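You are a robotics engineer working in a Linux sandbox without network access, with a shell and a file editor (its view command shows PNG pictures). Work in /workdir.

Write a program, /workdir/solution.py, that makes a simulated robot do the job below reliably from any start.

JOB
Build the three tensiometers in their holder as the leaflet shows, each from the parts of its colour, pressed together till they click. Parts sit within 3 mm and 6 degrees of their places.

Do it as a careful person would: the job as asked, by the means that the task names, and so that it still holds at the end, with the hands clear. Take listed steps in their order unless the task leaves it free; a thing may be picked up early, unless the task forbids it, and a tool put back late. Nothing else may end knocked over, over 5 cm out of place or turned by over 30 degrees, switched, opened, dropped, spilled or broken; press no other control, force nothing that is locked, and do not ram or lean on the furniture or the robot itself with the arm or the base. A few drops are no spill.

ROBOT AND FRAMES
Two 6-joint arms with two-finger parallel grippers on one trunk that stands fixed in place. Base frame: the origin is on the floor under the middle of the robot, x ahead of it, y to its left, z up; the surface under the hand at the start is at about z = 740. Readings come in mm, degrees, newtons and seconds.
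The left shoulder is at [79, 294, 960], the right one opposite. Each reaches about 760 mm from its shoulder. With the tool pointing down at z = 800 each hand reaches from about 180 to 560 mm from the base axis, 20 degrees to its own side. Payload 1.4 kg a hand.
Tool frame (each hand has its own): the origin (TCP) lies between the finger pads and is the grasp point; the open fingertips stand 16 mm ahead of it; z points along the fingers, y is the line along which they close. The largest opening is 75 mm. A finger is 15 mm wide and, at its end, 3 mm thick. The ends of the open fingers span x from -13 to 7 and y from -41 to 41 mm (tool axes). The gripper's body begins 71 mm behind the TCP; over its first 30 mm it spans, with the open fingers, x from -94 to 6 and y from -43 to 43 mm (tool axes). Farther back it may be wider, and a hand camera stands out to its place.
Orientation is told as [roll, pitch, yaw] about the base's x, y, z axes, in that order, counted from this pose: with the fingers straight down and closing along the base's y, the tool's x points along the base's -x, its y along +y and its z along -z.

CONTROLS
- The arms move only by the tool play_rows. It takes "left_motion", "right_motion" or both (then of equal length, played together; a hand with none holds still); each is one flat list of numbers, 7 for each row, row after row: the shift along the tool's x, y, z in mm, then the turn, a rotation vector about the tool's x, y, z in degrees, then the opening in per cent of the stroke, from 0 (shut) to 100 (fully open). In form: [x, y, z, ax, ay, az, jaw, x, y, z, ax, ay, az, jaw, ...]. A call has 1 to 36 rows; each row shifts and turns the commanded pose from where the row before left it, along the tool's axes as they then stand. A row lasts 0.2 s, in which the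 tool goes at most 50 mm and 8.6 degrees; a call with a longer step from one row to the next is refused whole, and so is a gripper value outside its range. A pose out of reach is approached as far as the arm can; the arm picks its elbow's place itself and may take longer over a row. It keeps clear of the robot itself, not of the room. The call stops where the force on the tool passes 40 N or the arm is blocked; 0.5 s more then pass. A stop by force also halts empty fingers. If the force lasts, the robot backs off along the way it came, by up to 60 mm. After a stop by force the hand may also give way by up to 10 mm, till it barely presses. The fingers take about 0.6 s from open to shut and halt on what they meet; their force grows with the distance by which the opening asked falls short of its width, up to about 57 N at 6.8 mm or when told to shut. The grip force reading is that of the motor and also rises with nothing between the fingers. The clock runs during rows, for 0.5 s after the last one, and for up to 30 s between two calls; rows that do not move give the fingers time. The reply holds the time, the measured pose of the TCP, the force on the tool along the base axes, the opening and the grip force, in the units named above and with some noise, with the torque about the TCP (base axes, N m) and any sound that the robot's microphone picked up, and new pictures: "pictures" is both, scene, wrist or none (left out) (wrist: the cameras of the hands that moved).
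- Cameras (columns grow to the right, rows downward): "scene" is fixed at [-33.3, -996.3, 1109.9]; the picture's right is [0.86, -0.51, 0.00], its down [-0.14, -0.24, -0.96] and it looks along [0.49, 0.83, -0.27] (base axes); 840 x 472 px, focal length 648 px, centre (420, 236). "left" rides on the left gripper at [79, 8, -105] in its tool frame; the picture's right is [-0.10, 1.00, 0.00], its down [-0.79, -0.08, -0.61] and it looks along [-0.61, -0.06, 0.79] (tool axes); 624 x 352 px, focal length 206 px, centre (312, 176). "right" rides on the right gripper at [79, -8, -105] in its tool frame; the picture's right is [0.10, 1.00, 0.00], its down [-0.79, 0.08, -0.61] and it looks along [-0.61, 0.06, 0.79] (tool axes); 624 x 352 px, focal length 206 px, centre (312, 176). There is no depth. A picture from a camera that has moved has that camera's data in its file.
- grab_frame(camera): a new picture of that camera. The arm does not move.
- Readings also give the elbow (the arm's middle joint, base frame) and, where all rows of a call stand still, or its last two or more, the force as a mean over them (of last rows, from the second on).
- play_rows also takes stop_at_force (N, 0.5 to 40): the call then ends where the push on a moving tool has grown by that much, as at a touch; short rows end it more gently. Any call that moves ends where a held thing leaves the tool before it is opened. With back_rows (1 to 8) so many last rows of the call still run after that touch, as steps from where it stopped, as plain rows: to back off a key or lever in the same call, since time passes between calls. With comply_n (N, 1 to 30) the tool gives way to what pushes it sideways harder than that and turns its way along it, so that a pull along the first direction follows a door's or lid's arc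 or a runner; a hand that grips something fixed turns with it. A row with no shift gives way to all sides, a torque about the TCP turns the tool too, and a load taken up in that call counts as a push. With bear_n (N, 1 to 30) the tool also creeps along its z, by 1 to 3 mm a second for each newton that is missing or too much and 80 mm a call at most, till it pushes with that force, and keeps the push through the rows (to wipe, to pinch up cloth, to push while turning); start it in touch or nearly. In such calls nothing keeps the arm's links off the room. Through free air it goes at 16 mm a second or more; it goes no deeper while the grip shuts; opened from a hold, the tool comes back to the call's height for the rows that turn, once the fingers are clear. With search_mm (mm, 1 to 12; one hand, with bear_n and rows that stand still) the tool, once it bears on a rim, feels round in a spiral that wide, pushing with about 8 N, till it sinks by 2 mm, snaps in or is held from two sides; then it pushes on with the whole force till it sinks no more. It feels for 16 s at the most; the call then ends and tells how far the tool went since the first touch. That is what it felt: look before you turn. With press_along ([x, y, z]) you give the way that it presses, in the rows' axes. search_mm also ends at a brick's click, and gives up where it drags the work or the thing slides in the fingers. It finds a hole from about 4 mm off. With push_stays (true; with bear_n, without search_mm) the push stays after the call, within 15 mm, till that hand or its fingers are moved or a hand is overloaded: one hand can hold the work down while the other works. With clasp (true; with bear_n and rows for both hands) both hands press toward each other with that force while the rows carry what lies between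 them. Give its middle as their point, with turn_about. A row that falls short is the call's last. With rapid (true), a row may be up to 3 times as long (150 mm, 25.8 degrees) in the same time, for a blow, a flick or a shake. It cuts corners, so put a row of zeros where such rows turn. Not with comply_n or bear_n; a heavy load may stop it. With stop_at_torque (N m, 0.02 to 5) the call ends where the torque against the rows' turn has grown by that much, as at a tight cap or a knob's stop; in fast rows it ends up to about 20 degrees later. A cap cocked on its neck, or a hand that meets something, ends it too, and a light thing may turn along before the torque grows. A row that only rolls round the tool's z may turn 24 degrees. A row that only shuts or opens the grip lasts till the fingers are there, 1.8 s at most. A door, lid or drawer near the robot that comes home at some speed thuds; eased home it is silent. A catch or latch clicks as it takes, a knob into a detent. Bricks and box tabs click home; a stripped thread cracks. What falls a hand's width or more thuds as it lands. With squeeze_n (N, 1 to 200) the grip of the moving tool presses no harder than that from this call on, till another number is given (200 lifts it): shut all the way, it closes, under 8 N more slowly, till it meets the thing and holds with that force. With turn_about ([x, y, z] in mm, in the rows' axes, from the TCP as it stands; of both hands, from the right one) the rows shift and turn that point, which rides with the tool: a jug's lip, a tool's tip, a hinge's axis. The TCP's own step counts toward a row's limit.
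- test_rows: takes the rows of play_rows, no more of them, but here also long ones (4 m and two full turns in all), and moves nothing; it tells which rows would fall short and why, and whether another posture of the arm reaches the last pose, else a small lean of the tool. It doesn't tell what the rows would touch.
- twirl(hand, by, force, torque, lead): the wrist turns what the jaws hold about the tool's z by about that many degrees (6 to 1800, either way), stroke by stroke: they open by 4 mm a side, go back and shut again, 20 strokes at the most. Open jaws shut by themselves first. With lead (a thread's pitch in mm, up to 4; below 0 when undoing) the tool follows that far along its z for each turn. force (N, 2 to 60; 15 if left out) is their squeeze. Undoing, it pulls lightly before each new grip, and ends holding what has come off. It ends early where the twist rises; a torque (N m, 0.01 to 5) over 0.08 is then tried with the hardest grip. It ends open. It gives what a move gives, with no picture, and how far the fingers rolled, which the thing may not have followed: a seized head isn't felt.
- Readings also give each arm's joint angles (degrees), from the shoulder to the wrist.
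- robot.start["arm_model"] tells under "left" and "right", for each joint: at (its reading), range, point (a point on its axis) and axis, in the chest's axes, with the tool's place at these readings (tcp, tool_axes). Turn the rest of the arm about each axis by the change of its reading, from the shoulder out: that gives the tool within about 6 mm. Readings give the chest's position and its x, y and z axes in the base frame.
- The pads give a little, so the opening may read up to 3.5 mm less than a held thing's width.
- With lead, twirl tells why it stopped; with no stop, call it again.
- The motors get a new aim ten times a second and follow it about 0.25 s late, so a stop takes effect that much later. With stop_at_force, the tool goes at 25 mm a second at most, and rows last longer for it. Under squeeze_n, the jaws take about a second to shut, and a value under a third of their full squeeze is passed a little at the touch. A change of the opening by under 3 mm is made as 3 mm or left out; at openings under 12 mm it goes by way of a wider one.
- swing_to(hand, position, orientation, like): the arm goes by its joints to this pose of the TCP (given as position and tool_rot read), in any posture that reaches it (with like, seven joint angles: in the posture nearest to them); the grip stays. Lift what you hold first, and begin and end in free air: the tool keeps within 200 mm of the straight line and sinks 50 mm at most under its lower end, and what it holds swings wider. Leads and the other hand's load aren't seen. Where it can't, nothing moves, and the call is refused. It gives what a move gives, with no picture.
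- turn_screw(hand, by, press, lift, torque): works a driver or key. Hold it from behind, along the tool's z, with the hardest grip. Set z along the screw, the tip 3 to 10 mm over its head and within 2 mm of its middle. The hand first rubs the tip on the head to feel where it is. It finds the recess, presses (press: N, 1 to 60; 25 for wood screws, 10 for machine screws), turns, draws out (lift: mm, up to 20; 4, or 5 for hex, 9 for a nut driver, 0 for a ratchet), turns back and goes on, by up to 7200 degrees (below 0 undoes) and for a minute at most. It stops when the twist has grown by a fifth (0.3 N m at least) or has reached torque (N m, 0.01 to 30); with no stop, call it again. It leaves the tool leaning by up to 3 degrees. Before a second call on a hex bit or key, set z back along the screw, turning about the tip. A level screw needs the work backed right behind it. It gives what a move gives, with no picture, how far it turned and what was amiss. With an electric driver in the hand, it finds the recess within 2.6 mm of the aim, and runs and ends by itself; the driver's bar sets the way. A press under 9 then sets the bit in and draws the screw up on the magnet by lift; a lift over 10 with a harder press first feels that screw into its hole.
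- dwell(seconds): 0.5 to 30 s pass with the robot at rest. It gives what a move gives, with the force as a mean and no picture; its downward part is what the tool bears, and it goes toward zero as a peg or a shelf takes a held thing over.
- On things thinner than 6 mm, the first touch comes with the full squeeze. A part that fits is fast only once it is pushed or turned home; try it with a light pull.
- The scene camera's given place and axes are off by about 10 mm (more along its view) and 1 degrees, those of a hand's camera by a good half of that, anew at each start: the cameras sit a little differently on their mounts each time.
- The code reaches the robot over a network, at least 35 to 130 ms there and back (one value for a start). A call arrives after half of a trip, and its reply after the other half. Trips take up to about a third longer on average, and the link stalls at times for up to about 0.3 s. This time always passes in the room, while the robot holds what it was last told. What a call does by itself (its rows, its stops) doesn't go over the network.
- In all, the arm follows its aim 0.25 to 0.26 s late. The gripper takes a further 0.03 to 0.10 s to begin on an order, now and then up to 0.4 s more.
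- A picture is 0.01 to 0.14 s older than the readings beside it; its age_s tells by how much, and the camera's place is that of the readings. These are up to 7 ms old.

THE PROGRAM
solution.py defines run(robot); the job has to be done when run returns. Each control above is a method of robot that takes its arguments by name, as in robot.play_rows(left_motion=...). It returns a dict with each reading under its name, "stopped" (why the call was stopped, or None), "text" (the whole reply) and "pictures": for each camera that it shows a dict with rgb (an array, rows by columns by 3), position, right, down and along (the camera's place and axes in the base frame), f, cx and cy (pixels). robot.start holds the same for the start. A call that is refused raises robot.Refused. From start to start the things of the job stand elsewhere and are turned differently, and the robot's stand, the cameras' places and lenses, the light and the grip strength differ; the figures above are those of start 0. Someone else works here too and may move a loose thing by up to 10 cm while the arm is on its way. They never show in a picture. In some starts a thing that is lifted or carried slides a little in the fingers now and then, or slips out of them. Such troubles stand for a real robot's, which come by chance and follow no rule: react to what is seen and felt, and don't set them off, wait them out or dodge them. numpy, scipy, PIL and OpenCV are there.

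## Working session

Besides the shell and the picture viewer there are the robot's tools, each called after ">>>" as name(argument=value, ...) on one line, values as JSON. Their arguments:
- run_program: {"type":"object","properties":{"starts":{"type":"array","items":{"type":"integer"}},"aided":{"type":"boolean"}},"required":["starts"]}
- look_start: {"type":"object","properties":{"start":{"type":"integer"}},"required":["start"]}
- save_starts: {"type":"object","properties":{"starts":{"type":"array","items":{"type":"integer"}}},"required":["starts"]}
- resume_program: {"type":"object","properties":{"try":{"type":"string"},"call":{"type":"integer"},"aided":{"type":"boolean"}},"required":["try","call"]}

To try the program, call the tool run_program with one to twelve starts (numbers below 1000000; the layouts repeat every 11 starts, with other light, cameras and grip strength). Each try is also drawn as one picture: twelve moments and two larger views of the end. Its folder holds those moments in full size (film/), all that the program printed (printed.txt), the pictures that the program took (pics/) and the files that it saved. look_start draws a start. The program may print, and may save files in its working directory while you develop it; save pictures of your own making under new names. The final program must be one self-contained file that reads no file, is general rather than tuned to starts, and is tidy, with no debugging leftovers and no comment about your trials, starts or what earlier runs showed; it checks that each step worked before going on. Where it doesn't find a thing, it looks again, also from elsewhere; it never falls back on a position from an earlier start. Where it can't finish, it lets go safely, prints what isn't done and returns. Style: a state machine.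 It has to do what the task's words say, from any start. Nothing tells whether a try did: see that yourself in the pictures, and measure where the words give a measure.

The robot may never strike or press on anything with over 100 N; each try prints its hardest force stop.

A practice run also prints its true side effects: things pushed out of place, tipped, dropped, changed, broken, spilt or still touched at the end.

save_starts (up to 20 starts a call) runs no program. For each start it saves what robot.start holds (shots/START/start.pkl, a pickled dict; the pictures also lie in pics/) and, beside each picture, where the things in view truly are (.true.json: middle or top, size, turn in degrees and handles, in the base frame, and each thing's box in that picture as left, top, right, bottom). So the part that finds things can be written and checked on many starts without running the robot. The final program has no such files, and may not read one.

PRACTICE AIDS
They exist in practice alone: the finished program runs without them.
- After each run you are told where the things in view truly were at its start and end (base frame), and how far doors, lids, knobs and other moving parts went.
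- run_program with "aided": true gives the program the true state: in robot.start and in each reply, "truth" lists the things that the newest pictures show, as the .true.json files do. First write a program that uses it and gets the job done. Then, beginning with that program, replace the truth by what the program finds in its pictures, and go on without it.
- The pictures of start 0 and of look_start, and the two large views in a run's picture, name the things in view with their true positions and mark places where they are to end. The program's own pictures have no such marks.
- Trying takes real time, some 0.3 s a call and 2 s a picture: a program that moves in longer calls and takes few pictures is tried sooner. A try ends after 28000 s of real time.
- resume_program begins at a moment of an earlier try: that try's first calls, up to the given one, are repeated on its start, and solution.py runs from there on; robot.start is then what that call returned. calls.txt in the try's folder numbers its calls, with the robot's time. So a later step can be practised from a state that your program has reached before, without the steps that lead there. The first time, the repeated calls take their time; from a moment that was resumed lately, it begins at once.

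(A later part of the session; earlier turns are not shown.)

```bash
cd /workdir; cat src/a_geometry.py src/b_bodies.py src/d_arm.py
```

```text
"""Builds three tensiometers in their holder, in the order of the leaflet.

The hand cameras first calibrate both arms against the holder and map the bench. Each part is
then picked (with a regrasp on the bench where its pose asks for one), measured in the fingers,
lined up with its seat by eye, pressed home and checked. Units are mm, degrees and newtons.
"""
import itertools
from collections import Counter, namedtuple

import cv2
import numpy as np
from scipy.sparse.csgraph import dijkstra
from scipy.spatial.transform import Rotation

TABLE = 740.0
UP = np.array([0.0, 0.0, 1.0])
DOWN = np.diag([-1.0, 1.0, -1.0])
SIDE = {"left": 1.0, "right": -1.0}


# ---------------------------------------------------------------- geometry

def norm(v):
    return np.linalg.norm(v, axis=-1)


def unit(v):
    v = np.asarray(v, float)
    return v / (norm(v)[..., None] + 1e-12)


def ramp(x, low, high):
    return np.clip((x - low) / (high - low), 0.0, 1.0)


def rotation(vector):
    return Rotation.from_rotvec(np.asarray(vector, float), degrees=True).as_matrix()


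def rotvec(R):
    return Rotation.from_matrix(R).as_rotvec(degrees=True)


def about(axis, angle):
    """Rotation matrices about a coordinate axis, for one angle or an array of them."""
    a = np.radians(angle)
    i, j = (axis + 1) % 3, (axis + 2) % 3
    R = np.zeros(np.shape(a) + (3, 3))
    R[..., axis, axis] = 1.0
    R[..., i, i] = R[..., j, j] = np.cos(a)
    R[..., j, i] = np.sin(a)
    R[..., i, j] = -R[..., j, i]
    return R


def pose(position, R=np.eye(3)):
    position = np.asarray(position, float)
    T = np.zeros(np.broadcast_shapes(position.shape[:-1], R.shape[:-2]) + (4, 4))
    T[..., :3, :3], T[..., :3, 3], T[..., 3, 3] = R, position, 1.0
    return T


def inverse(T):
    R = np.swapaxes(T[..., :3, :3], -1, -2)
    return pose(-(R @ T[..., :3, 3:])[..., 0], R)


def carry(T, points):
    """Points given in the frame T (or in each of several), expressed in the outer frame."""
    return np.asarray(points, float) @ np.swapaxes(T[..., :3, :3], -1, -2) + (
        T[..., None, :3, 3] if T.ndim > 2 else T[:3, 3])


def shifted(T, shift):
    return pose(T[..., :3, 3] + shift, T[..., :3, :3])


def nudged(T, step, centre):
    """T turned by step[3:] about a centre and shifted by step[:3]."""
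    R = rotation(step[3:])
    return pose(centre + R @ (T[:3, 3] - centre) + step[:3], R @ T[:3, :3])


def difference(A, B):
    return np.concatenate([A[..., :3, 3] - B[..., :3, 3],
                           rotvec(A[..., :3, :3] @ np.swapaxes(B[..., :3, :3], -1, -2))], -1)


def along(origin, axis):
    """A frame at the origin with its z along the axis and its y level."""
    z = unit(axis)
    y = unit(np.cross(UP, z)) if abs(z[2]) < 0.999 else unit(np.cross(z, [1.0, 0.0, 0.0]))
    return pose(origin, np.c_[np.cross(y, z), y, z])


def angle(a, b):
    return float(np.degrees(np.arctan2(norm(np.cross(a, b)), np.dot(a, b))))


def turn_onto(a, b):
    return unit(np.cross(a, b)) * angle(a, b)


def heading(yaw):
    return np.array([np.cos(np.radians(yaw)), np.sin(np.radians(yaw)), 0.0])


def bearing(v):
    return float(np.degrees(np.arctan2(v[1], v[0])))


def tool_pose(position, yaw, tilt):
    """The tool pointing down, leant forward by tilt and then turned by yaw."""
    return pose(position, about(2, yaw) @ about(1, -np.asarray(tilt, float)) @ DOWN)


def grid(*axes):
    return np.stack(np.meshgrid(*axes, indexing="ij"), -1).reshape(-1, len(axes)).astype(float)


def between(A, B, step, turn):
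    """Poses on the straight way from A (left out) to B."""
    d = difference(B, A)
    n = int(max(1, np.ceil(norm(d[:3]) / step), np.ceil(norm(d[3:]) / turn)))
    t = np.arange(1, n + 1)[:, None] / n
    return pose(A[:3, 3] + t * d[:3], rotation(t * d[3:]) @ A[:3, :3])


# ---------------------------------------------------------------- arm kinematics

JOINT_LOW = np.array([-145.0, -88.0, 16.0, -88.0, -84.0, -118.0])
JOINT_HIGH = np.array([145.0, 118.0, 175.0, 88.0, 84.0, 118.0])
JOINT_MIDDLE = np.array([0.0, 25.0, 90.0, 45.0, 0.0, 0.0])
SHOULDER, UPPER_ARM, FOREARM, WRIST = 20.0, 264.0, np.array([245.0, 0.0, 60.0]), 74.0
HAND = np.array([44.0, 0.0, 166.3])


def links(q):
    """Shoulder, elbow, wrist frame and tool frame for joint angles q, from the arm's root."""
    swing = about(2, q[..., 0])
    shoulder = swing[..., 0] * SHOULDER
    elbow = shoulder + (swing @ about(1, q[..., 1]))[..., 2] * UPPER_ARM
    wrist = elbow + swing @ about(1, q[..., 1] + q[..., 2] - 90) @ FOREARM
    R = swing @ about(1, q[..., 1] + q[..., 2] + q[..., 3] - 180)
    tool = R @ about(0, q[..., 4]) @ DOWN @ about(2, q[..., 5])
    return shoulder, elbow, pose(wrist, R), pose(wrist - WRIST * R[..., 2] + tool @ HAND, tool)


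def joint_angles(T):
    """Inverse of links(); NaN where the pose is out of reach."""
    R = T[..., :3, :3]
    w = T[..., :3, 3] - R @ HAND
    swing = np.degrees(np.arctan2(w[..., 1], w[..., 0]))
    R = about(2, -swing) @ R
    yaw = np.degrees(np.arcsin(np.clip(R[..., 1, 2], -1, 1)))
    pitch = np.arctan2(-R[..., 0, 2], -R[..., 2, 2])
    r = norm(w[..., :2]) + WRIST * np.sin(pitch) - SHOULDER
    z = w[..., 2] + WRIST * np.cos(pitch)
    fore = norm(FOREARM)
    c = (r * r + z * z - UPPER_ARM ** 2 - fore ** 2) / (2 * UPPER_ARM * fore)
    bend = np.where(np.abs(c) <= 1, np.arccos(np.clip(c, -1, 1)), np.nan)
    lift = np.degrees(np.arctan2(r, z) - np.arctan2(fore * np.sin(bend), UPPER_ARM + fore * np.cos(bend)))
    elbow = np.degrees(bend + np.arctan2(FOREARM[2], FOREARM[0]))
    pitch = np.degrees(pitch)
    M = DOWN @ about(0, -yaw) @ about(1, -pitch) @ R
    roll = np.degrees(np.arctan2(M[..., 1, 0], M[..., 0, 0]))
    return np.stack([swing, lift, elbow, (pitch - lift - elbow) % 360 - 180, yaw, roll], -1)


def joint_room(q):
    """Degrees to the nearest joint limit; negative where out of reach."""
    return np.nan_to_num(np.minimum(q - JOINT_LOW, JOINT_HIGH - q).min(-1), nan=-99.0)


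class ArmModel:
    """Maps read joint angles to the true pose of the hand and of its camera.

    Its values are: joint offsets, joint gains, gravity sag, root pose and camera mount."""

    SPREAD = np.r_[0.8, 1.5, 1.5, 2.0, 2.0, 2.0, [0.35] * 6, [0.6] * 4,
                   3.0, 3.0, 3.0, 0.9, 0.9, 0.3, 2.7, 2.7, 6.5, 0.45, 0.45, 0.45]
    PLAY = np.array([0.09, 0.05, 0.05, 0.07, 0.09, 0.11])
    MOUNT = slice(22, 28)

    def __init__(self, hand):
        s = SIDE[hand]
        self.hand = hand
        self.root = np.array([60.0, 300.0 * s, 960.0])
        self.values = np.zeros(len(self.SPREAD))
        z = unit([-0.6092, -0.0597 * s, 0.7908])
        x = unit(np.cross([-0.787, -0.077 * s, -0.6121], z))
        self.given_mount = pose([79.2, 7.75 * s, -105.1], np.c_[x, np.cross(z, x), z])

    def move(self, step):
        self.values = self.values + step

    @staticmethod
    def joint_error(q, v):
        a = np.radians(q)
        pitch = a[..., 1] + a[..., 2] + a[..., 3] - np.pi
        hand = -np.sin(pitch) * (0.55 + 0.45 * np.cos(a[..., 4]))
        fore = np.sin(a[..., 1] + a[..., 2] - 0.24) + 0.35 * hand
        load = np.stack([0.65 * np.sin(a[..., 1]) + 0.45 * fore - 0.7, fore - 1, hand,
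                         np.sin(a[..., 4]) * np.cos(pitch)], -1)
        error = v[..., :6] + v[..., 6:12] * (q - JOINT_MIDDLE) / 100
        error[..., 1:5] += v[..., 12:16] * load
        return error

    def base(self, v):
        return pose(self.root + v[..., 16:19], rotation(v[..., 19:22]))

    def mount(self, v=None):
        v = self.values if v is None else v
        return self.given_mount @ pose(v[..., 22:25], rotation(v[..., 25:28]))

    def frames(self, q, v=None):
        v = self.values if v is None else v
        shoulder, elbow, wrist, tool = links(q + self.joint_error(q, v))
        B = self.base(v)
        return B @ pose(shoulder), B @ pose(elbow), B @ wrist, B @ tool

    def tool(self, q):
        return self.frames(q)[3]

    def solve(self, T):
        true = joint_angles(inverse(self.base(self.values)) @ T)
        return true - self.joint_error(true - self.joint_error(true, self.values), self.values)

    def as_read(self, q):
        return shifted(links(q)[3], self.root)

    def from_read(self, T):
        return joint_angles(shifted(T, -self.root))

    def camera(self, view, v, play):
        q = self.from_read(view.given @ inverse(self.given_mount))
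        return self.frames(q + play, v)[3] @ self.mount(v)
from a_geometry import *  #DEV


# ---------------------------------------------------------------- models of the things

NOTHING, GREEN, ORANGE, BLUE, BLACK, WHITE, GLASS, HOLE, DARK, WOOD, PAPER, OTHER, ANY = range(13)
COLOURS = {GREEN: "green", ORANGE: "orange", BLUE: "blue"}
STEPS = ("cup", "shaft", "collar", "tube", "gauge")
PUSH_FITS = ("shaft", "tube", "gauge")
SHAFT_LENGTH = {GREEN: 70.0, ORANGE: 110.0, BLUE: 150.0}
SPIGOT, SOCKET_RADIUS, COLLAR_BORE = 11.0, 6.2, 11.0
BOARD = 12.0
CORNERS = grid([-1, 1], [-1, 1], [-1, 1])
RESTING_TILTS = {"cup": (0, 88), "shaft": (0, 93), "collar": (0, 90), "tube": (0, 90), "gauge": (0, 58, 90, 180)}


def profile(kind, c):
    """A part as a row of cylinders from its lower end: (from, to, radius, surface)."""
    if kind == "cup":
        return [(0, 3, 7.5, WHITE), (3, 38, 10.8, WHITE), (38, 65.3, 11.95, c), (65.3, 76, 5.5, WHITE)]
    if kind == "shaft":
        n = SHAFT_LENGTH[c]
        return [(0, 17.5, 12.9, c), (17.5, n - 10.8, 9.85, c), (n - 10.8, n, 5.5, WHITE)]
    if kind == "tube":
        return [(0, 16, 12.85, c), (16, 36, 10.6, GLASS), (36, 45.5, 12.85, c), (45.5, 56, 5.5, WHITE)]
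    if kind == "gauge":
        return [(0, 17.3, 12.85, c), (17.3, 32.3, 23.8, c), (32.3, 34, 23.5, WHITE)]
    return [(0, 11.4, 20.9, BLACK)]


def seat_height(kind, colour):
    """How far a part's lower end stands above that of the cup in a finished tensiometer."""
    shaft = profile("cup", colour)[-1][0]
    tube = shaft + profile("shaft", colour)[-1][0]
    return {"cup": 0.0, "shaft": shaft, "collar": shaft + 19.0, "tube": tube,
            "gauge": tube + profile("tube", colour)[-1][0]}[kind]


def stack_profile(top, colour):
    """The profile of a tensiometer that is built up to and with one kind of part."""
    sections = []
    for kind in STEPS[:STEPS.index(top) + 1]:
        new = np.array(profile(kind, colour), float) + np.array([1, 1, 0, 0]) * seat_height(kind, colour)
        low, high = new[0, 0], new[-1, 1]
        sections = [*((a, min(b, low), r, s) for a, b, r, s in sections if a < low - 0.1), *new,
                    *((max(a, high), b, r, s) for a, b, r, s in sections if b > high)]
    return sections


class Box:
    """A solid for sight lines and clearance."""

    def __init__(self, T, low, high, surface=OTHER):
        low, high = np.array(low, float), np.array(high, float)
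        self.T, self.half, self.surface = T @ pose((low + high) / 2), (high - low) / 2, surface
        self.extent = np.abs(self.T[:3, :3]) @ self.half

    def distance(self, points):
        d = np.abs((points - self.T[:3, 3]) @ self.T[:3, :3]) - self.half
        return norm(np.maximum(d, 0)) + np.minimum(d.max(-1), 0)

    def cast(self, eye, rays):
        o, d = (eye - self.T[:3, 3]) @ self.T[:3, :3], rays @ self.T[:3, :3]
        d = np.where(np.abs(d) < 1e-9, 1e-9, d)
        a, b = (-self.half - o) / d, (self.half - o) / d
        near, far = np.minimum(a, b).max(1), np.maximum(a, b).min(1)
        hit = (near < far) & (near > 0)
        return np.where(hit, near, np.inf), np.where(hit, self.surface, NOTHING)


class Cylinder:
    """A solid for clearance, along the z of its frame."""

    def __init__(self, T, low, high, radius):
        self.T, self.half, self.radius = T @ pose([0, 0, (low + high) / 2]), (high - low) / 2, radius
        axis = self.T[:3, 2]
        self.extent = np.abs(axis) * self.half + radius * np.sqrt(np.maximum(1 - axis ** 2, 0))

    def distance(self, points):
        p = (points - self.T[:3, 3]) @ self.T[:3, :3]
        a, b = norm(p[:, :2]) - self.radius, np.abs(p[:, 2]) - self.half
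        return np.hypot(np.maximum(a, 0), np.maximum(b, 0)) + np.minimum(np.maximum(a, b), 0)


def cast_all(things, eye, rays):
    """Depth and surface of the first thing that each ray meets."""
    depth, surface = np.full(len(rays), np.inf), np.zeros(len(rays), int)
    for thing in things:
        t, s = thing.cast(eye, rays)
        nearer = t < depth
        depth[nearer], surface[nearer] = t[nearer], s[nearer]
    return depth, surface


def line_samples(a, b, step, surface):
    """Points, directions and surfaces along a straight edge."""
    a, b = np.array(a, float), np.array(b, float)
    n = int(np.clip(norm(b - a) / step, 2, 24))
    t = (np.arange(n)[:, None] + 0.5) / n
    return a + t * (b - a), np.tile(unit(b - a), (n, 1)), np.full(n, surface)


def circle_samples(centre, radius, step, surface):
    n = int(np.clip(2 * np.pi * radius / step, 12, 56))
    a = np.arange(n) * 2 * np.pi / n
    c, s = np.cos(a), np.sin(a)
    return centre + radius * np.c_[c, s, 0 * a], np.c_[-s, c, 0 * a], np.full(n, surface)


def loop_samples(corners, step, surface):
    return [line_samples(corners[i - 1], corners[i], step, surface) for i in range(len(corners))]


def box_samples(low, high, step, surface):
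    corners = [(low[0], low[1]), (high[0], low[1]), (high[0], high[1]), (low[0], high[1])]
    return (loop_samples([(*c, low[2]) for c in corners], step, surface)
            + loop_samples([(*c, high[2]) for c in corners], step, surface)
            + [line_samples((*c, low[2]), (*c, high[2]), step, surface) for c in corners])


class Body:
    """A rigid thing with a pose that the cameras can refine."""

    middle, scale, size = np.zeros(3), np.ones(3), 0.0

    def __init__(self, T):
        self.T = T

    @property
    def centre(self):
        return carry(self.T, self.middle)

    @property
    def axis(self):
        return self.T[:3, 2]

    def move(self, step):
        self.T = nudged(self.T, step, self.centre)

    def cast(self, eye, rays):
        return cast_all(self.solids(), eye, rays)

    def outline(self):
        """Points whose hull holds the body."""
        return np.vstack([carry(box.T, CORNERS * box.half) for box in self.solids()])


class Part(Body):
    """One of the round parts; its frame is at the lower end, z toward the upper end."""

    def __init__(self, kind, colour, T=np.eye(4), sections=None, squash=1.0):
        super().__init__(T)
        self.kind, self.colour, self.scale = kind, colour, np.array([1.0, squash, 1.0])
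        self.sections = np.array(profile(kind, colour) if sections is None else sections, float)
        self.length, self.radius = self.sections[-1, 1], self.sections[:, 2].max()
        self.middle = np.array([0.0, 0.0, self.length / 2])
        self.size = float(np.hypot(self.length / 2, self.radius))
        self.bore = {"collar": COLLAR_BORE, "cup": 0.0, "stack": 0.0}.get(kind, SOCKET_RADIUS)

    def __str__(self):
< truncated lines 398-467 >
... - 0.6) * UP, step, surface) for side in sides]

    def edges(self, eye, step):
        """Where the part's painted surface may end."""
        found = []
        for k, (low, high, radius, surface) in enumerate(self.sections):
            if surface == self.colour:
                found += self.sides(eye, step, self.sections[k], self.colour)
            for z, other in ((low, k - 1), (high, k + 1)):
                if surface == self.colour or (0 <= other < len(self.sections) and self.sections[other, 2] > radius):
                    found.append(circle_samples(z * UP, radius, step, self.colour))
                if self.kind == "collar":
                    found.append(circle_samples(z * UP, self.bore, step, self.colour))
        return found


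class Shape(Part):
    """A part that is known by all of its edges, not by its paint, which shows badly in the shade of the hand."""

    def edges(self, eye, step):
        radii = np.r_[self.bore, self.sections[:, 2], self.bore * (self.kind == "collar")]
        found = [side for section in self.sections for side in self.sides(eye, step, section, ANY)]
        for z, below, above in zip(np.r_[0, self.sections[:, 1]], radii, radii[1:]):
            rims = (below, above) if abs(below - above) > 2 else (max(below, above),)
            found += [circle_samples(z * UP, radius, step, ANY) for radius in rims if radius]
        return found


class Holder(Body):
    """The holder; its frame is on the bench under the middle hole, x away from the colour marks."""

    middle = np.array([0.0, 0.0, 25.0])
    size = 165.0
    TOP, HOLE_RADIUS, FLOOR = 44.0, 11.5, 12.0
    SLOT = {GREEN: 95.0, ORANGE: 0.0, BLUE: -95.0}
    BLOCK = ((-25.0, -135.0, BOARD), (25.0, 135.0, TOP))
    PLATE_MARK, FACE_MARK, MARK_HALF = (-42.0, -28.0), (16.0, 39.0), 22.0
    MARK = np.array([-29.0, 0.0, 21.0])

    def solids(self):
        return [Box(self.T, *self.BLOCK, DARK), Box(self.T, (-45, -140, 0), (30, 140, BOARD)),
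                Box(self.T, (-16, -163, 0), (10, 163, 8))]

    def seat(self, colour):
        return self.T @ pose([0.0, self.SLOT[colour], self.FLOOR])

    def cast(self, eye, rays):
        depth, surface = super().cast(eye, rays)
        x, y, z = carry(inverse(self.T), eye + np.minimum(depth, 1e5)[:, None] * rays).T
        on_plate = (np.abs(z - BOARD) < 0.01) & (x > self.PLATE_MARK[0]) & (x < self.PLATE_MARK[1])
        on_face = (np.abs(x - self.BLOCK[0][0]) < 0.01) & (z > self.FACE_MARK[0]) & (z < self.FACE_MARK[1])
        for colour, slot in self.SLOT.items():
            surface[(on_plate | on_face) & (np.abs(y - slot) < self.MARK_HALF)] = colour
            surface[(np.abs(z - self.TOP) < 0.01) & (np.hypot(x, y - slot) < self.HOLE_RADIUS)] = HOLE
        return depth, surface

    def edges(self, eye, step):
        found = box_samples(*self.BLOCK, 2 * step, DARK)
        (x0, x1), (z0, z1), face = self.PLATE_MARK, self.FACE_MARK, self.BLOCK[0][0]
        for colour, slot in self.SLOT.items():
            a, b = slot - self.MARK_HALF, slot + self.MARK_HALF
            found += loop_samples([(x0, a, BOARD), (x1, a, BOARD), (x1, b, BOARD), (x0, b, BOARD)], 2 * step, colour)
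            found += loop_samples([(face, a, z0), (face, a, z1), (face, b, z1), (face, b, z0)], 2 * step, colour)
            found.append(circle_samples(np.array([0, slot, self.TOP]), self.HOLE_RADIUS, 1.5 * step, HOLE))
        return found


class Rack(Body):
    """A wooden board with pegs; the cup rack also has a block with holes along its front."""

    middle = np.array([0.0, 0.0, 8.0])
    size = 136.0
    PLATE, BLOCK = ((-69.0, -114.5, 0.0), (69.0, 114.5, BOARD)), ((-69.0, -114.5, BOARD), (-23.0, 114.5, 34.0))

    def __init__(self, T, with_block):
        super().__init__(T)
        self.boxes = [self.PLATE, self.BLOCK][:1 + with_block]
        self.pegs = grid([44.5] if with_block else [-44.5, 44.5], [-82, 0, 82], [BOARD])

    def solids(self):
        return ([Box(self.T, *box, WOOD) for box in self.boxes]
                + [Box(self.T @ pose(peg), (-4.5, -4.5, 0), (4.5, 4.5, 9), WOOD) for peg in self.pegs])

    def edges(self, eye, step):
        return [edge for box in self.boxes for edge in box_samples(*box, 3 * step, WOOD)]


class Leaflet(Body):
    """The leaflet on its stand; its frame is at the middle of the sheet's lower edge."""

    middle = np.array([70.0, 0.0, 130.0])
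    size = 265.0
    SHEET, HALF, HEIGHT = pose([0.0, 0.0, 2.0], about(1, 28.0)), 210.0, 297.0

    def solids(self):
        return [Box(self.T @ self.SHEET, (0, -self.HALF, 0), (3, self.HALF, self.HEIGHT), PAPER),
                Box(self.T, (3, -self.HALF, 0), (180, self.HALF, 1.5)), Box(self.T, (90, -150, 0), (170, 150, 150))]

    def edges(self, eye, step):
        corners = [(0, -self.HALF, 0), (0, self.HALF, 0), (0, self.HALF, self.HEIGHT), (0, -self.HALF, self.HEIGHT)]
        return loop_samples(carry(self.SHEET, corners), 3 * step, PAPER)


FINGER_TIP = [(7, 0.15, 16), (-6.4, 0, 16), (7, 2.7, 16), (-6.4, 2.7, 16),
              (7, 0, -10.7), (-28.3, 0.9, -10.7), (7, 7.4, -10.7), (-28.3, 7.4, -10.7)]
FINGER_ROOT = FINGER_TIP[4:] + [(-55, 1.9, -43), (7.4, 22.1, -47.1), (9, 26.5, -57), (9, 26.5, -64),
                                (9, 0, -64), (-55, 26, -64), (-55, 2, -64)]
FINGER_EDGES = [((-11, 0.2, 10.4), (-37.3, 1.3, -21.6), -1), ((7, 3.4, 12), (7, 6.7, -6.7), 1),
                ((7, 8.6, -13.6), (7.4, 20.9, -44.2), 1), ((7, 0.9, 16), (7, 2.0, 16), 0)]
PALM = [(x, y, z) for x, z in ((9, -69), (9, -95), (-66, -66), (-66, -130)) for y in (-44, 44)]


def finger_points(points, side, opening):
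    return (np.array(points, float) + [0, opening / 2, 0]) * [1, side, 1]
from c_vision import *  #DEV


# ---------------------------------------------------------------- the arms

FULL_OPEN, PAD_GIVE, MOST_LAG = 75.0, 0.8, 112.0
STIFFNESS = np.radians([400.0, 400.0, 400.0, 13.0, 13.0, 13.0])


def finger_spheres():
    """Spheres (x, y, z, radius) that cover a shut finger, with a margin that grows from its tip."""
    rows = []
    for z, far, thickness, radius in ((15, -6.4, 3, 2), (9, -12, 4.2, 2.2), (1, -19, 5.8, 2.5), (-10, -28, 7.4, 3),
                                      (-22, -38, 12, 4), (-33, -53, 16.5, 5), (-47, -92, 22, 6), (-58, -92, 26, 7)):
        inset = radius / 2
        for x in np.linspace(far + inset, 7 - inset, int((7 - far) / (3.2 * radius)) + 2):
            rows += [(x, y, z, radius) for y in (inset, thickness - inset)]
    return np.array(rows, float)


def palm_spheres(mount):
    """Spheres that cover the gripper's body and its camera."""
    camera = carry(mount, np.vstack([grid([-8, 8], [-8, 8], [-25, -9]), [0, 0, -17]]))
    rows = [(*p, 8.0) for p in camera] + [(x, camera[-1, 1], -124, 10) for x in np.arange(-5, 80, 12)]
    rows += [(*p, 19) for p in grid([-82, -56, -30, -4], [-32, 0, 32], [-78])]
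    rows += [(-82, y, -104, 20) for y in (-15, 15)] + [(-44, 0, z, 36) for z in (-105, -130, -155, -178)]
    return np.array(rows, float)


FINGER_SPHERES = finger_spheres()


class Arm:
    """One arm: its readings, its calibration and the space that it takes up."""

    def __init__(self, hand):
        self.hand, self.side, self.model = hand, SIDE[hand], ArmModel(hand)
        self.palm = palm_spheres(self.model.given_mount)
        self.park = np.array([12 * self.side - 12, -5, 100, 78, 0, 0])
        self.jaw, self.play, self.light = FULL_OPEN, np.zeros(6), None
        self.load = self.taken = self.load_agreement = None
        self.read = self.q = self.opening = self.force = None

    def note(self, reply):
        R = Rotation.from_euler("xyz", reply[self.hand + "_tool_rot"], degrees=True).as_matrix()
        self.read = pose(reply[self.hand + "_position"], R @ DOWN)
        self.q = self.model.from_read(self.read)
        self.opening = float(reply[self.hand + "_width"])
        self.force = np.array(reply.get(self.hand + "_mean force") or reply[self.hand + "_contact_force"], float)

    @property
    def tool(self):
        return self.model.tool(self.q + self.play)

    def solve(self, T):
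        return self.model.solve(T) - self.play

    def held(self, T=None):
        """The part in the fingers, at its place in the room; a rubber collar is squeezed oval."""
        squash = np.clip((self.opening + PAD_GIVE) / (2 * self.load.radius), 0.7, 1) if self.load.kind == "collar" else 1
        return Shape(self.load.kind, self.load.colour, self.tool @ self.load.T if T is None else T, squash=squash)

    def hand_spheres(self, opening, load=None):
        fingers = [(FINGER_SPHERES + [0, opening / 2, 0, 0]) * [1, side, 1, 1] for side in (1, -1)]
        skin = carry(load.T, load.skin()) if load else np.zeros((0, 3))
        return np.vstack([*fingers, self.palm, np.c_[skin, np.full(len(skin), 0.5)]])

    def link_spheres(self, q):
        """Centres and radii of spheres over the links, for each row of joint angles; and the tool's poses."""
        shoulder, elbow, wrist, tool = self.model.frames(np.atleast_2d(q))
        a, b, c = shoulder[:, None, :3, 3], elbow[:, None, :3, 3], wrist[:, None, :3, 3]
        t = np.linspace(0, 1, 6)[:, None]
        motors = carry(wrist, [(0, 0, -38), (0, 0, -74), (52, 0, -74), (76, 0, -74)])
        centres = np.concatenate([a + t * (b - a), b + t[1:] * (c - b), motors], 1)
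        return centres, np.r_[[62.0] * 6, 66, 62, 58, 54, 52, 46, 44, 38, 40], tool

    def spheres(self, q, opening, load=None):
        centres, radii, tool = self.link_spheres(q)
        hand = self.hand_spheres(opening, load)
        return np.concatenate([carry(tool, hand[:, :3]), centres[:, 3:]], 1), np.r_[hand[:, 3], radii[3:]]

    def bulk(self, q):
        """A few large spheres that cover the whole arm."""
        centres, radii, tool = self.link_spheres(q)
        hand = np.array([(-44, 0, -130, 52), (-70, 0, -70, 72), (-15, 0, -62, 72), (-10, 0, -10, 54),
                         (30, 0, -124, 26), (82, 0, -118, 32)], float)
        return np.vstack([centres[0], carry(tool[0], hand[:, :3])]), np.r_[radii, hand[:, 3]]

    def pressing(self, q, force):
        """The joint angles to ask for so that the soft arm, held at q, presses straight down."""
        lever = (links(q[..., None, :] + 1e-3 * np.eye(6))[3][..., 2, 3] - links(q)[3][..., 2, 3][..., None]) / 1e-3
        return q - np.degrees(lever) / 1000 * force / STIFFNESS


class Drive:
    """Turns joint paths into rows and keeps both arms' readings up to date."""

    STEP, TURN, MOST_ROWS = 42.0, 7.5, 36

    def __init__(self, robot):
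        self.robot = robot
        self.arms = [Arm(hand) for hand in SIDE]
        self.clicked = False
        self.note(robot.start)

    def other(self, arm):
        return self.arms[arm is self.arms[0]]

    def note(self, reply):
        self.clicked |= "snap" in str(reply.get("heard"))
        for arm in self.arms:
            arm.note(reply)

    def rows(self, arm, path, start):
        rows = []
        for goal in arm.model.as_read(np.reshape(path, (-1, 6))) if len(path) else ():
            for T in between(start, goal, self.STEP, self.TURN):
                step, start = inverse(start) @ T, T
                rows.append([*step[:3, 3], *rotvec(step[:3, :3])])
        return rows

    def play(self, arm, path=(), still=0, start=None, **options):
        """Follows a path of joint angles from the present pose, or from a commanded one; gives the last reply."""
        rows = self.rows(arm, path, arm.read if start is None else start) + [[0.0] * 6] * still
        motion = np.c_[rows, np.full(len(rows), 100 * arm.jaw / FULL_OPEN)]
        for first in range(0, len(motion), self.MOST_ROWS):
            chunk = {arm.hand + "_motion": motion[first:first + self.MOST_ROWS].ravel().tolist()}
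            reply = self.robot.play_rows(**chunk, **options)
            self.note(reply)
            if reply["stopped"]:
                break
        return reply

    def travel(self, arm, corners):
        """Goes through corners that are joined by straight lines in joint space."""
        path, q = [], arm.q
        for corner in corners:
            n = 1
            while n < 200:
                steps = q + np.arange(n + 1)[:, None] / n * (corner - q)
                T = links(steps)[3]
                d = difference(T[1:], T[:-1])
                if norm(d[:, :3]).max() < 0.8 * self.STEP and norm(d[:, 3:]).max() < 0.9 * self.TURN:
                    break
                n += 1
            path, q = path + list(steps[1:]), corner
        arm.play = np.zeros(6)
        return self.play(arm, path, still=1)

    def slide(self, arm, goal, step=12.0, still=1, **options):
        """Takes the tool straight to a pose; gives the reply, or None where that is out of reach."""
        path = arm.solve(between(arm.tool, goal, step, 3.0))
        return self.play(arm, path, still, **options) if joint_room(path).min() > -2 else None

    def grip(self, arm, opening, squeeze=200.0):
        arm.jaw = float(np.clip(opening, 0.0, FULL_OPEN))
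        return self.play(arm, still=2, squeeze_n=squeeze)

    def picture(self, arm):
        return self.play(arm, still=2, pictures="wrist")["pictures"][arm.hand]


class Pusher:
    """Moves a held part along its seat's axis while the soft arm presses with a chosen, purely vertical force."""

    def __init__(self, drive, arm, seated):
        self.drive, self.arm, self.seated = drive, arm, seated
        self.axis = (seated @ arm.load.T)[:3, 2]
        self.commanded, self.level, self.force = arm.read, self.height, 0.0

    @property
    def height(self):
        """How far the part is above its seat."""
        end = self.arm.load.point(0)
        return float((carry(self.arm.tool, end) - carry(self.seated, end)) @ self.axis)

    def go(self, level, force=0.0):
        n = int(max(1, abs(level - self.level) / 4, abs(force - self.force) / 4))
        levels, forces = np.linspace((self.level, self.force), (level, force), n + 1)[1:].T
        path = self.arm.pressing(self.arm.solve(shifted(self.seated, levels[:, None] * self.axis)), forces[:, None])
        reply = self.drive.play(self.arm, path, still=1, start=self.commanded)
        self.commanded, self.level, self.force = self.arm.model.as_read(path[-1]), level, force
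        if reply["stopped"]:
            self.commanded, self.force = self.arm.read, 0.0
        print(f"      push {level:.1f} {force:.0f}N h {self.height:.1f}", difference(self.arm.tool, shifted(self.seated, self.height * self.axis)), self.arm.force.round(), reply.get("heard") or "", reply["stopped"] or "")  #DEV
        return reply

    def can_press(self, force):
        """Whether the command for this force stays near enough to the arm for it not to count as blocked."""
        lead = self.arm.model.as_read(self.arm.pressing(self.arm.solve(self.seated), force))
        return norm(lead[:3, 3] - self.arm.read[:3, 3]) < MOST_LAG

    def ease(self):
        if self.force > 0:
            self.go(self.level)
```

```bash
cd /workdir; sed -n 158,232p src/b_bodies.py
```

```text
        self.bore = {"collar": COLLAR_BORE, "cup": 0.0, "stack": 0.0}.get(kind, SOCKET_RADIUS)

    def __str__(self):
        return f"{COLOURS.get(self.colour, 'drip')} {self.kind}"

    def serves(self, kind, colour):
        return self.kind == kind and self.colour in (colour, BLACK)

    def at(self, T):
        return Part(self.kind, self.colour, T, self.sections)

    def resting(self, place, tilt, yaw):
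        """The same part with its middle over a place and its lowest point at that height."""
        part = self.at(pose([0, 0, 0], about(2, yaw) @ about(1, tilt)))
        return self.at(shifted(part.T, place - np.r_[part.centre[:2], part.lowest()]))

    @property
    def tilt(self):
        return angle(self.axis, UP)

    def outline(self):
        return carry(self.T, self.middle + CORNERS * [self.radius, self.radius, self.length / 2])

    def point(self, height):
        return self.T[:3, 3] + height * self.axis

    def lowest(self):
        """Height of the part's lowest point."""
        ends = self.T[2, 3] + self.sections[:, :2] * self.axis[2]
        return float((ends.min(1) - self.sections[:, 2] * norm(self.axis[:2])).min())

    def solids(self):
        return [Cylinder(self.T, low, high, radius) for low, high, radius, _ in self.sections]

    def skin(self):
        """Points that cover the part's surface, in its own frame."""
        return np.vstack([circle_samples(z * UP, radius, 8.0, OTHER)[0] for low, high, radius, _ in self.sections
                          for z in np.linspace(low, high, 2 + int((high - low) / 16))])

    def cast(self, eye, rays):
        o, d = (eye - self.T[:3, 3]) @ self.T[:3, :3] / self.scale, rays @ self.T[:3, :3] / self.scale
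        a = d[:, 0] ** 2 + d[:, 1] ** 2 + 1e-12
        closest = -(d[:, :2] @ o[:2]) / a
        miss = o[0] ** 2 + o[1] ** 2 - closest * closest * a
        inside = self.sections[:, 2] ** 2 - miss[:, None]
        half = np.sqrt(np.maximum(inside, 0) / a[:, None])
        dz = np.where(np.abs(d[:, 2:]) < 1e-9, 1e-9, d[:, 2:])
        low, high = (self.sections[:, 0] - o[2]) / dz, (self.sections[:, 1] - o[2]) / dz
        enter, leave = np.minimum(low, high), np.maximum(low, high)
        near = np.maximum(enter, closest[:, None] - half)
        hit = (inside > 0) & (near < np.minimum(leave, closest[:, None] + half)) & (near > 0)
        near = np.where(hit, near, np.inf)
        k = near.argmin(1)
        depth = near[np.arange(len(d)), k]
        surface = np.where(np.isfinite(depth), self.sections[k, 3], NOTHING).astype(int)
        if self.bore:
            half = np.sqrt(np.maximum(self.bore ** 2 - miss, 0) / a)
            in_bore = (depth == enter[:, 0]) & (np.abs(enter[:, 0] - closest) < half)
            if self.kind == "collar":
                through = in_bore & (closest + half > leave[:, 0])
                depth = np.where(through, np.inf, np.where(in_bore, closest + half, depth))
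                surface[through] = NOTHING
            else:
                surface[in_bore & (d[:, 2] > 0)] = OTHER
        return depth, surface

    def sides(self, eye, step, section, surface):
        """The two straight outlines of one section, seen from an eye in the part's frame."""
        (low, high, radius, _), away = section, norm(eye[:2])
        if away < 1.05 * radius:
            return []
        sides = (radius * heading(bearing(eye) + sign * np.degrees(np.arccos(radius / away))) for sign in (1, -1))
        return [line_samples(side + (low + 0.6) * UP, side + (high - 0.6) * UP, step, surface) for side in sides]

    def edges(self, eye, step):
```

```bash
cd /workdir; cat src/h_job.py
```

```text
from g_plan import *  #DEV


# ---------------------------------------------------------------- the job

SURVEY_INWARD = [(0, 9, 96, 75, 0, 0), (42, 4, 105, 71, 0, -21), (33, 3, 109, 69, 0, 96), (36, 27, 75, 66, -16, 6),
                 (36, 24, 87, 41, -3, -60), (21, 24, 87, 49, 16, 60), (8, 28, 78, 46, 0, 0)]
SURVEY_OUTWARD = {"left": [(5, 20, 86, 60, -10, 59), (9, 23, 84, 55, 10, -59)],
                  "right": [(-9, 20, 86, 60, -10, 59), (-7, 23, 84, 55, 10, -59), (-34, 22, 83, 63, 0, -9),
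                            (-33, 3, 109, 69, 0, -96), (-21, 11, 96, 73, 0, 22)]}
BORE_EDGE, SWAY = 10.7, 1.2
HOOK = [(0, 0, 4), (18, -2.2, 2), (18, -2.2, -3.5), (18, 3.2, -3.5), (9, 3.2, -3.5), (0, 3.2, -4.5), (0, 0, -9)]
SOFT_SQUEEZE, ENTRY_FORCE, PRESS_STEP, PRESS_MOST = 5.0, 6.0, 4.0, 64.0
MOST_PLANS, MOST_RESCUES, MOST_ENTRIES, MOST_PRESSES, MOST_SETBACKS = 10, 8, 4, 3, 60


class Setback(Exception):
    """A step did not go as planned."""


class Job:
    """The state machine. Each state is a method that does one step, checks it and gives the next state."""

    def __init__(self, robot):
        self.robot, self.drive = robot, Drive(robot)
        self.world = World(self.drive)
        self.planner = Planner(self.world)
        self.todo = list(itertools.product(STEPS, COLOURS))
        self.put_off, self.views, self.doubted = [], [], []
        self.arm = self.move = self.hold = self.pusher = None
        self.to_stack = self.in_place = self.pressed = False
        self.tries, self.searches = Counter(), Counter()
        self.entries = self.rounds = self.setbacks = 0

    def run(self):
        state = self.survey
        while state:
            self.trace(state)  #DEV
            try:
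                state = state()
            except (Setback, self.robot.Refused, np.linalg.LinAlgError) as trouble:
                print("setback:", trouble)
                self.setbacks += 1
                state = self.recover if self.setbacks < MOST_SETBACKS + 15 else None
        for kind, colour in self.put_off + self.todo:
            print(f"not done: the {COLOURS[colour]} tensiometer's {kind}")

    # ------------------------------------------------------------ motions

    def checked(self, reply):
        if reply is None:
            raise Setback(f"the {self.arm.hand} arm can't reach that far")
        if reply["stopped"]:
            raise Setback(reply["stopped"])

    def travel(self, goal):
        """Takes the working arm to some joint angles by a free path."""
        corners = Space(self.world, self.arm, other_parked=False).route(goal)
        if corners is None:
            raise Setback(f"no free path for the {self.arm.hand} arm")
        self.checked(self.drive.travel(self.arm, corners))

    def use(self, arm):
        """Makes one arm the working one; the other goes out of the way."""
        other = self.drive.other(arm)
        if np.abs(other.q - other.park).max() > 3:
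            self.arm = other
            self.travel(other.park)
        self.arm = arm

    def close_in(self, goal, step, tolerance):
        """Takes the tool straight to a pose and trims what the soft joints leave over; gives what remains."""
        for _ in range(3):
            self.checked(self.drive.slide(self.arm, goal, step))
            short = norm(self.arm.tool[:3, 3] - goal[:3, 3])
            if not tolerance < short < 5:
                break
        return short

    def reach(self, goal, step=12.0, tolerance=1.0):
        short = self.close_in(goal, step, tolerance)
        if short > 2.5:
            raise Setback(f"the {self.arm.hand} hand is held up {short:.0f} mm short")

    def shift(self, way, step=16.0):
        self.checked(self.drive.slide(self.arm, shifted(self.arm.tool, way), step))

    def bringing(self, T):
        """The tool's pose, nearest to its present one, that puts the held part's lower end and axis at T."""
        held = self.arm.held()
        end = held.point(0)
        return nudged(self.arm.tool, np.r_[T[:3, 3] - end, turn_onto(held.axis, T[:3, 2])], end)

    def look(self, target=None, unsure=()):
        self.views = [self.world.look(self.arm, target, unsure)]

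    def look_again(self, point, target=None, unsure=()):
        """Adds a picture of a point from a new direction, if there is a place to take it from."""
        arm, q = self.planner.vantage(point, [view.eye for view in self.views])
        if arm:
            self.use(arm)
            self.travel(q)
            self.views.append(self.world.look(arm, target, unsure))

    def tour(self, arm, offset=0.0):
        """Moves an arm through its overview poses; yields at each."""
        for q in SURVEY_INWARD + SURVEY_OUTWARD[arm.hand]:
            self.use(arm)
            q = (np.array(q) + offset * np.array([5, -5, -2, 2, 0, 12])) * [-arm.side, 1, 1, 1, -arm.side, -arm.side]
            corners = Space(self.world, arm, other_parked=False).route(q)
            if corners and Space(self.world, arm).gaps(q, FULL_OPEN, None, 20).min() > 15:
                self.checked(self.drive.travel(arm, corners))
                yield

    # ------------------------------------------------------------ states: finding and choosing

    def survey(self):
        """Calibrates the arms and maps the bench."""
        views = []
        for offset in (0, 1):
            views += [self.world.snap(arm) for arm in self.drive.arms for _ in self.tour(arm, offset)]
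            if self.world.calibrate(views):
                self.world.map(views)
                return self.choose
        print("the holder was not found")
        return self.finish

    def sought(self):
        """The missing parts that are worth another search; the one whose turn it is gets the most."""
        kind, colour = self.todo[0]
        return [part for part in self.world.missing
                if self.searches[part] < (4 if not self.candidates() and part.serves(kind, colour) else 1)]

    def candidates(self):
        """The loose parts that will do for the present step; one that is on the stack already rules out the others."""
        kind, colour = self.todo[0]
        parts = [part for part in self.world.parts if part.serves(kind, colour)]
        return [part for part in parts if self.world.perch(part, colour) is not None] or parts

    def lookouts(self, parts):
        """Adds picture after picture: of where some parts were last, then of the whole bench; yields at each."""
        yield
        for part in [part for part in parts if part.T[2, 3] > TABLE - 50]:
            for _ in range(3):
                if part in self.world.missing:
                    self.look_again(np.r_[part.centre[:2], TABLE + 15])
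                    yield
        for arm in sorted(self.drive.arms, key=lambda arm: arm is not self.arm):
            for _ in self.tour(arm, (1, -1, 0, 2)[max(self.searches[part] for part in parts) % 4]):
                self.views.append(self.world.look(arm))
                yield

    def search(self):
        """Looks for missing parts; each find is confirmed from a second direction."""
        parts = self.sought()
        self.searches.update(parts)
        for _ in self.lookouts(parts):
            finds = self.world.spot(self.views)
            for find in finds:
                self.look_again(find.centre)
            if finds:
                self.world.discover(self.views)
            if not any(part in self.world.missing for part in parts):
                break
        self.views = []
        return self.choose

    def choose(self):
        """Plans the next transfer: of the part whose turn it is, or of one that has to make way or come forward."""
        if self.setbacks > MOST_SETBACKS:
            return self.finish
        if not self.todo:
            return self.take_up_again if self.put_off and self.rounds < 2 else self.inspect
        if self.sought():
            return self.search
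        (kind, colour), parts = self.todo[0], self.candidates()
        height = self.world.perch(parts[0], colour) if parts else None
        self.entries, self.to_stack, self.pressed = 0, False, False
        self.in_place = kind in PUSH_FITS and height is not None and height < 6 and self.tries["press"] % MOST_PRESSES > 0
        self.move = self.tries["rescue"] < MOST_RESCUES and self.planner.rescue(self.todo)
        if self.move:
            self.tries["rescue"], self.in_place = self.tries["rescue"] + 1, False
        elif parts and self.tries["plan"] < MOST_PLANS:
            self.tries["plan"] += 1
            self.move, self.to_stack = (self.planner.take_hold(parts[0]), True) if self.in_place \
                else self.planner.fetch(parts, colour)
        return self.approach if self.move else self.abandon

    def next_step(self, todo):
        self.todo, self.doubted, self.world.tried = todo, [], []
        self.tries.clear()
        return self.choose

    def abandon(self):
        """Puts one tensiometer off and goes on with the others."""
        colour = self.todo[0][1]
        self.put_off += [step for step in self.todo if step[1] == colour]
        return self.next_step([step for step in self.todo if step[1] != colour])

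    def take_up_again(self):
        """Gives what was put off another round."""
        todo, self.put_off = sorted(self.put_off, key=lambda step: STEPS.index(step[0])), []
        self.rounds += 1
        self.searches.clear()
        return self.next_step(todo)

    # ------------------------------------------------------------ states: picking up

    def sight(self, part):
        """Looks at a part; it is given up if it shows badly, unless a search has confirmed it at that place."""
        self.look(part)
        if part in self.world.parts and self.world.agreement(part) < 0.35 and not self.in_place \
                and not any(norm(part.centre - place) < 4 for place in self.doubted):
            self.doubted.append(part.centre)
            self.world.lose(part)
        return part in self.world.parts

    def approach(self):
        """Brings the open fingers round the part, by eye."""
        part, arm, self.hold = self.move.part, self.move.grip.arm, self.move.pick
        on_part = inverse(part.T) @ self.hold.tool
        self.world.tried.append((arm, self.hold.tool))
        self.use(arm)
        arm.jaw = self.hold.opening
        self.travel(arm.solve(shifted(self.hold.tool, self.hold.way_out)))
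        if not self.sight(part):
            return self.choose
        way_in = shifted(part.T @ on_part, np.linspace(1, 0, 7)[:, None] * self.hold.way_out)
        if np.isinf(Space(self.world, arm).toll(way_in[None], self.hold.opening, slack=0.6)[0]):
            return self.choose
        self.reach(way_in[4], 20.0, 1.6)
        if not self.sight(part):
            self.shift(0.7 * self.hold.way_out)
            return self.choose
        self.reach(part.T @ on_part, 7.0)
        return self.grasp

    def grasp(self):
        """Shuts the fingers clear of the bench, checks the width, lifts the part and measures how it sits."""
        arm, part, grip = self.arm, self.move.part, self.move.grip
        for _ in range(5):
            if arm.force[2] > 6:
                self.shift(UP)
        off = inverse(arm.tool) @ part.T @ inverse(grip.T)
        self.world.remove(part)
        arm.taken = nudged(grip.T, np.r_[off[:3, 3], rotvec(off[:3, :3])] * [1, 0, 1, 0, 1, 0], np.zeros(3))
        arm.load = part.at(arm.taken)
        self.drive.grip(arm, 0, SOFT_SQUEEZE if part.kind == "collar" else 200.0)
        if not grip.width - 5.5 < arm.opening < max(grip.width, 2 * part.radius) + 3:
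            self.let_go()
            raise Setback(f"the fingers did not meet the {part} as expected")
        if self.in_place:
            self.pusher = Pusher(self.drive, arm, self.bringing(self.world.place_of(*self.todo[0])))
            return self.press
        tops = [s.point(s.length)[2] for s in self.world.stacks.values() if norm((s.centre - part.centre)[:2]) < 15]
        self.shift(max([LIFT] + [top - part.lowest() + 15 for top in tops]) * UP, 9.0)
        self.look()
        return self.carry

    def let_go(self):
        """Opens the fingers on a part whose place is then unknown."""
        self.world.missing.insert(0, self.arm.held())
        self.arm.load, self.views = None, []
        self.drive.grip(self.arm, max(self.hold.opening, self.arm.opening + 6))

    # ------------------------------------------------------------ states: putting down

    def carry(self):
        """Takes the held part over its goal, by a hold that suits the way it sits in the fingers."""
        arm = self.arm
        grips = [Grip(arm, arm.load.T, arm.opening + 1.5, 0.0)]
        goal = self.move.goal.with_grips(grips)
        if not goal.hold(0):
            self.to_stack = False
            goal = self.planner.nearest_rest(arm.held(), grips)
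        if not goal:
            return self.drop
        self.move, self.hold = self.move._replace(goal=goal), goal.hold(0)
        self.world.tried.append((arm, self.hold.tool))
        self.travel(arm.solve(shifted(self.hold.tool, goal.rise * UP)))
        return self.line_up if self.to_stack else self.set_down

    def set_down(self):
        """Puts the held part on the bench and looks where it has come to rest."""
        rest = self.move.goal.part
        self.look()
        self.reach(self.bringing(shifted(rest.T, 8 * UP)), 14.0, 2.0)
        self.checked(self.drive.slide(self.arm, self.bringing(rest.T), 3.0))
        part = self.release()
        self.world.add(part, settle(part, self.world.things))
        self.sight(part)
        return self.choose

    def release(self):
        """Opens the fingers and backs off; gives the part as it was left."""
        part, self.arm.load = self.arm.load.at(self.arm.held().T), None
        self.drive.grip(self.arm, self.hold.opening)
        self.drive.slide(self.arm, shifted(self.arm.tool, self.hold.way_out), 11.0)
        return part

    def drop(self):
        """Lowers a part that fits no planned place straight onto whatever is below, and lets go."""
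        arm = self.arm
        depths = np.arange(0.0, arm.held().lowest() - TABLE, 2.0)
        q = arm.solve(shifted(arm.tool, -depths[:, None] * UP))
        gaps = Space(self.world, arm).gaps(np.nan_to_num(q), arm.opening, arm.load, 2).min(1)
        self.drive.play(arm, q[:np.cumprod((joint_room(q) > 0) & (gaps > 0)).sum():3], still=1)
        self.let_go()
        self.shift(STAND_OFF * UP)
        return self.choose

    # ------------------------------------------------------------ states: assembling

    def line_up(self):
        """Centres the held part just over its seat, by eye; later attempts aim a little to each side."""
        kind, colour = self.todo[0]
        aim = heading(120 * self.entries) * 1.5 * (self.entries > 1) + (self.world.entry(kind, colour) + 5) * UP
        for _ in range(2):
            self.look(self.world.stacks.get(colour))
            seat = self.world.place_of(kind, colour)
            if angle(self.arm.held().axis, seat[:3, 2]) > 8:
                return self.try_again
            for _ in range(3):
                off = carry(inverse(seat), self.arm.held().point(0)) - aim
                if norm(off[:2]) < 0.6 and abs(off[2]) < 2:
                    break
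                self.checked(self.drive.slide(self.arm, self.bringing(seat @ pose(aim)), 8.0))
        self.drive.clicked = False
        return self.thread if kind == "collar" else self.enter

    def try_again(self):
        """Lifts a part clear of its seat, to bring it up afresh."""
        self.entries += 1
        self.shift(HOVER * UP)
        return self.carry if self.entries < MOST_ENTRIES else self.put_back

    def hook(self, shoulder, way):
        """The tool's path that tilts the held collar, hooks one edge of its bore over the shoulder and levels it."""
        axis, level = shoulder[:3, 2], self.bringing(shoulder)
        ahead = way * unit(np.cross(self.arm.tool[:3, 1], axis))
        edge = pose(shoulder[:3, 3] - BORE_EDGE * ahead, np.c_[ahead, np.cross(axis, ahead), axis])
        keys = [edge @ pose([x, 0, z], about(1, -tilt)) @ inverse(edge) @ level for tilt, x, z in HOOK]
        return np.vstack([between(a, b, 2.5, 3.0) for a, b in zip([self.arm.tool] + keys, keys)])

    def thread(self):
        """Hooks a collar over the shaft's shoulder and checks that it then slides down freely."""
        arm, world, (kind, colour) = self.arm, self.world, self.todo[0]
        seat, entry = world.place_of(kind, colour), world.entry(kind, colour)
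        shoulder, lowest = entry - SPIGOT, self.planner.short_of_seat(kind, colour)
        space = Space(world, arm, [world.stacks[colour]])
        hooks = [self.hook(seat @ pose(shoulder * UP), way) for way in ((1, -1), (-1, 1))[self.entries % 2]]
        path = next((tools for tools in hooks if np.isfinite(space.toll(tools[None], arm.opening)[0])), None)
        if path is not None:
            self.checked(self.drive.play(arm, arm.solve(path), still=1))
        pusher = Pusher(self.drive, arm, self.bringing(seat))
        for step in (8, 10, 25, 25):
            self.checked(pusher.go(max(pusher.level - step, lowest)))
            if pusher.height > pusher.level + 5 or pusher.level == lowest:
                break
        if pusher.height < shoulder - 22:
            return self.leave
        self.checked(pusher.go(entry + 6))
        return self.try_again

    def enter(self):
        """Feels the part down into its seat, with no more force than that takes."""
        kind, colour = self.todo[0]
        entry, force = self.world.entry(kind, colour), 0.0
        pusher = self.pusher = Pusher(self.drive, self.arm, self.bringing(self.world.place_of(kind, colour)))
        self.checked(pusher.go(entry - 4))
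        while pusher.height > 2.5 and force <= ENTRY_FORCE:
            before = pusher.height
            self.checked(pusher.go(max(0.0, before - (5 if before > entry - 6 else 9)), force))
            if pusher.height > before - 1.5:
                force += 2.0
        if kind in PUSH_FITS and pusher.height < entry - 6.5:
            return self.press
        pusher.go(pusher.height)
        if kind not in PUSH_FITS and pusher.height < entry - 8:
            return self.leave
        pusher.go(entry + 6)
        self.entries += 1
        return self.line_up if self.entries < MOST_ENTRIES else self.put_back

    def press(self):
        """Presses the part straight down, harder step by step, till it clicks."""
        pusher = self.pusher
        pusher.seated = self.bringing(self.world.place_of(*self.todo[0], upright=True))
        self.tries["press"], self.pressed = self.tries["press"] + 1, True
        while not self.drive.clicked and pusher.force < PRESS_MOST and pusher.can_press(pusher.force + PRESS_STEP / 2):
            if pusher.go(0.0, pusher.force + PRESS_STEP / (1 if pusher.can_press(pusher.force + PRESS_STEP) else 2))["stopped"]:
                break
        pusher.ease()
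        return self.plumb

    def plumb(self):
        """Sways the stack once round in a light grip, which frees its foot from the hole's wall, and centres it."""
        arm, upright, foot = self.arm, self.pusher.seated, self.world.holder.seat(self.todo[0][1])[:3, 3]
        self.drive.grip(arm, 0, SOFT_SQUEEZE)
        sway = [nudged(upright, np.r_[0, 0, 0, SWAY * heading(yaw)], foot) for yaw in range(0, 480, 30)]
        self.checked(self.drive.play(arm, arm.solve(np.array([*sway, upright])), still=1, start=self.pusher.commanded))
        self.close_in(upright, 3.0, 1.2)
        return self.leave

    def put_back(self):
        """Sets a part that won't go in down on the bench, to be taken afresh."""
        self.to_stack = False
        self.shift(HOVER * UP)
        rest = self.planner.nearest_rest(self.arm.held(), self.move.goal.grips)
        self.move = self.move._replace(goal=rest or self.move.goal)
        return self.carry if rest else self.drop

    def leave(self):
        """Lets go of the seated part and checks by eye that it is home."""
        (kind, colour), world = self.todo[0], self.world
        part = self.release().at(world.place_of(kind, colour))
        self.look(world.stacks.get(colour), [part])
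        for again in (True, True, False):
            seen = world.find_on_stack(part, colour, self.views)
            if not again or (seen and world.perch(seen, colour) < 3):
                break
            self.look_again(part.centre, world.stacks.get(colour), [part])
        home = seen and world.perch(seen, colour) < (6 if self.drive.clicked else 3)
        if kind in PUSH_FITS:
            home = (home or not seen) if self.drive.clicked else home and self.tries["press"] >= 2 * MOST_PRESSES
        if home:
            world.build(kind, colour)
            return self.next_step(self.todo[1:])
        if seen:
            world.add(seen, spread(1.0, 1.0))
        else:
            world.missing.insert(0, part)
        return self.choose

    # ------------------------------------------------------------ states: trouble and the end

    def recover(self):
        """After a setback: goes on with a part that is still held, else clears the hand and plans afresh."""
        arm = self.arm
        self.drive.play(arm, still=4)
        if arm.load and arm.opening < self.move.grip.width - 6:
            self.let_go()
        if arm.load and self.pressed:
            return self.leave
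        space = Space(self.world, arm, other_parked=False)
        back = -arm.tool[:3, 2]
        ways = 50 * unit([UP, UP + back, back, self.hold.way_out if self.hold else UP])
        q = arm.solve(shifted(arm.tool, ways[:, None] * np.linspace(0.2, 1, 5)[:, None]))
        room = [space.gaps(path, arm.opening, arm.load, 15).min(1).sum() if joint_room(path).min() > 0 else -np.inf for path in q]
        if np.isfinite(max(room)):
            self.drive.play(arm, q[np.argmax(room)], still=1)
        if self.world.holder is None:
            return self.survey
        self.look()
        if not arm.load:
            return self.choose
        self.entries += 1
        return self.carry if self.entries < MOST_ENTRIES else self.put_back if self.entries < 2 * MOST_ENTRIES else self.drop

    def inspect(self):
        """Measures how each stack stands."""
        for colour, stack in self.world.stacks.items():
            self.views = []
            for _ in range(2):
                self.look_again(stack.point(stack.length - 50), stack)
            print(COLOURS[colour], carry(inverse(self.world.holder.seat(colour)), stack.point(stack.length)).round(1))  #DEV
        return self.finish

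    def finish(self):
        """Takes both hands clear."""
        for arm in self.drive.arms:
            self.use(arm)


def run(robot):
    Job(robot).run()
```

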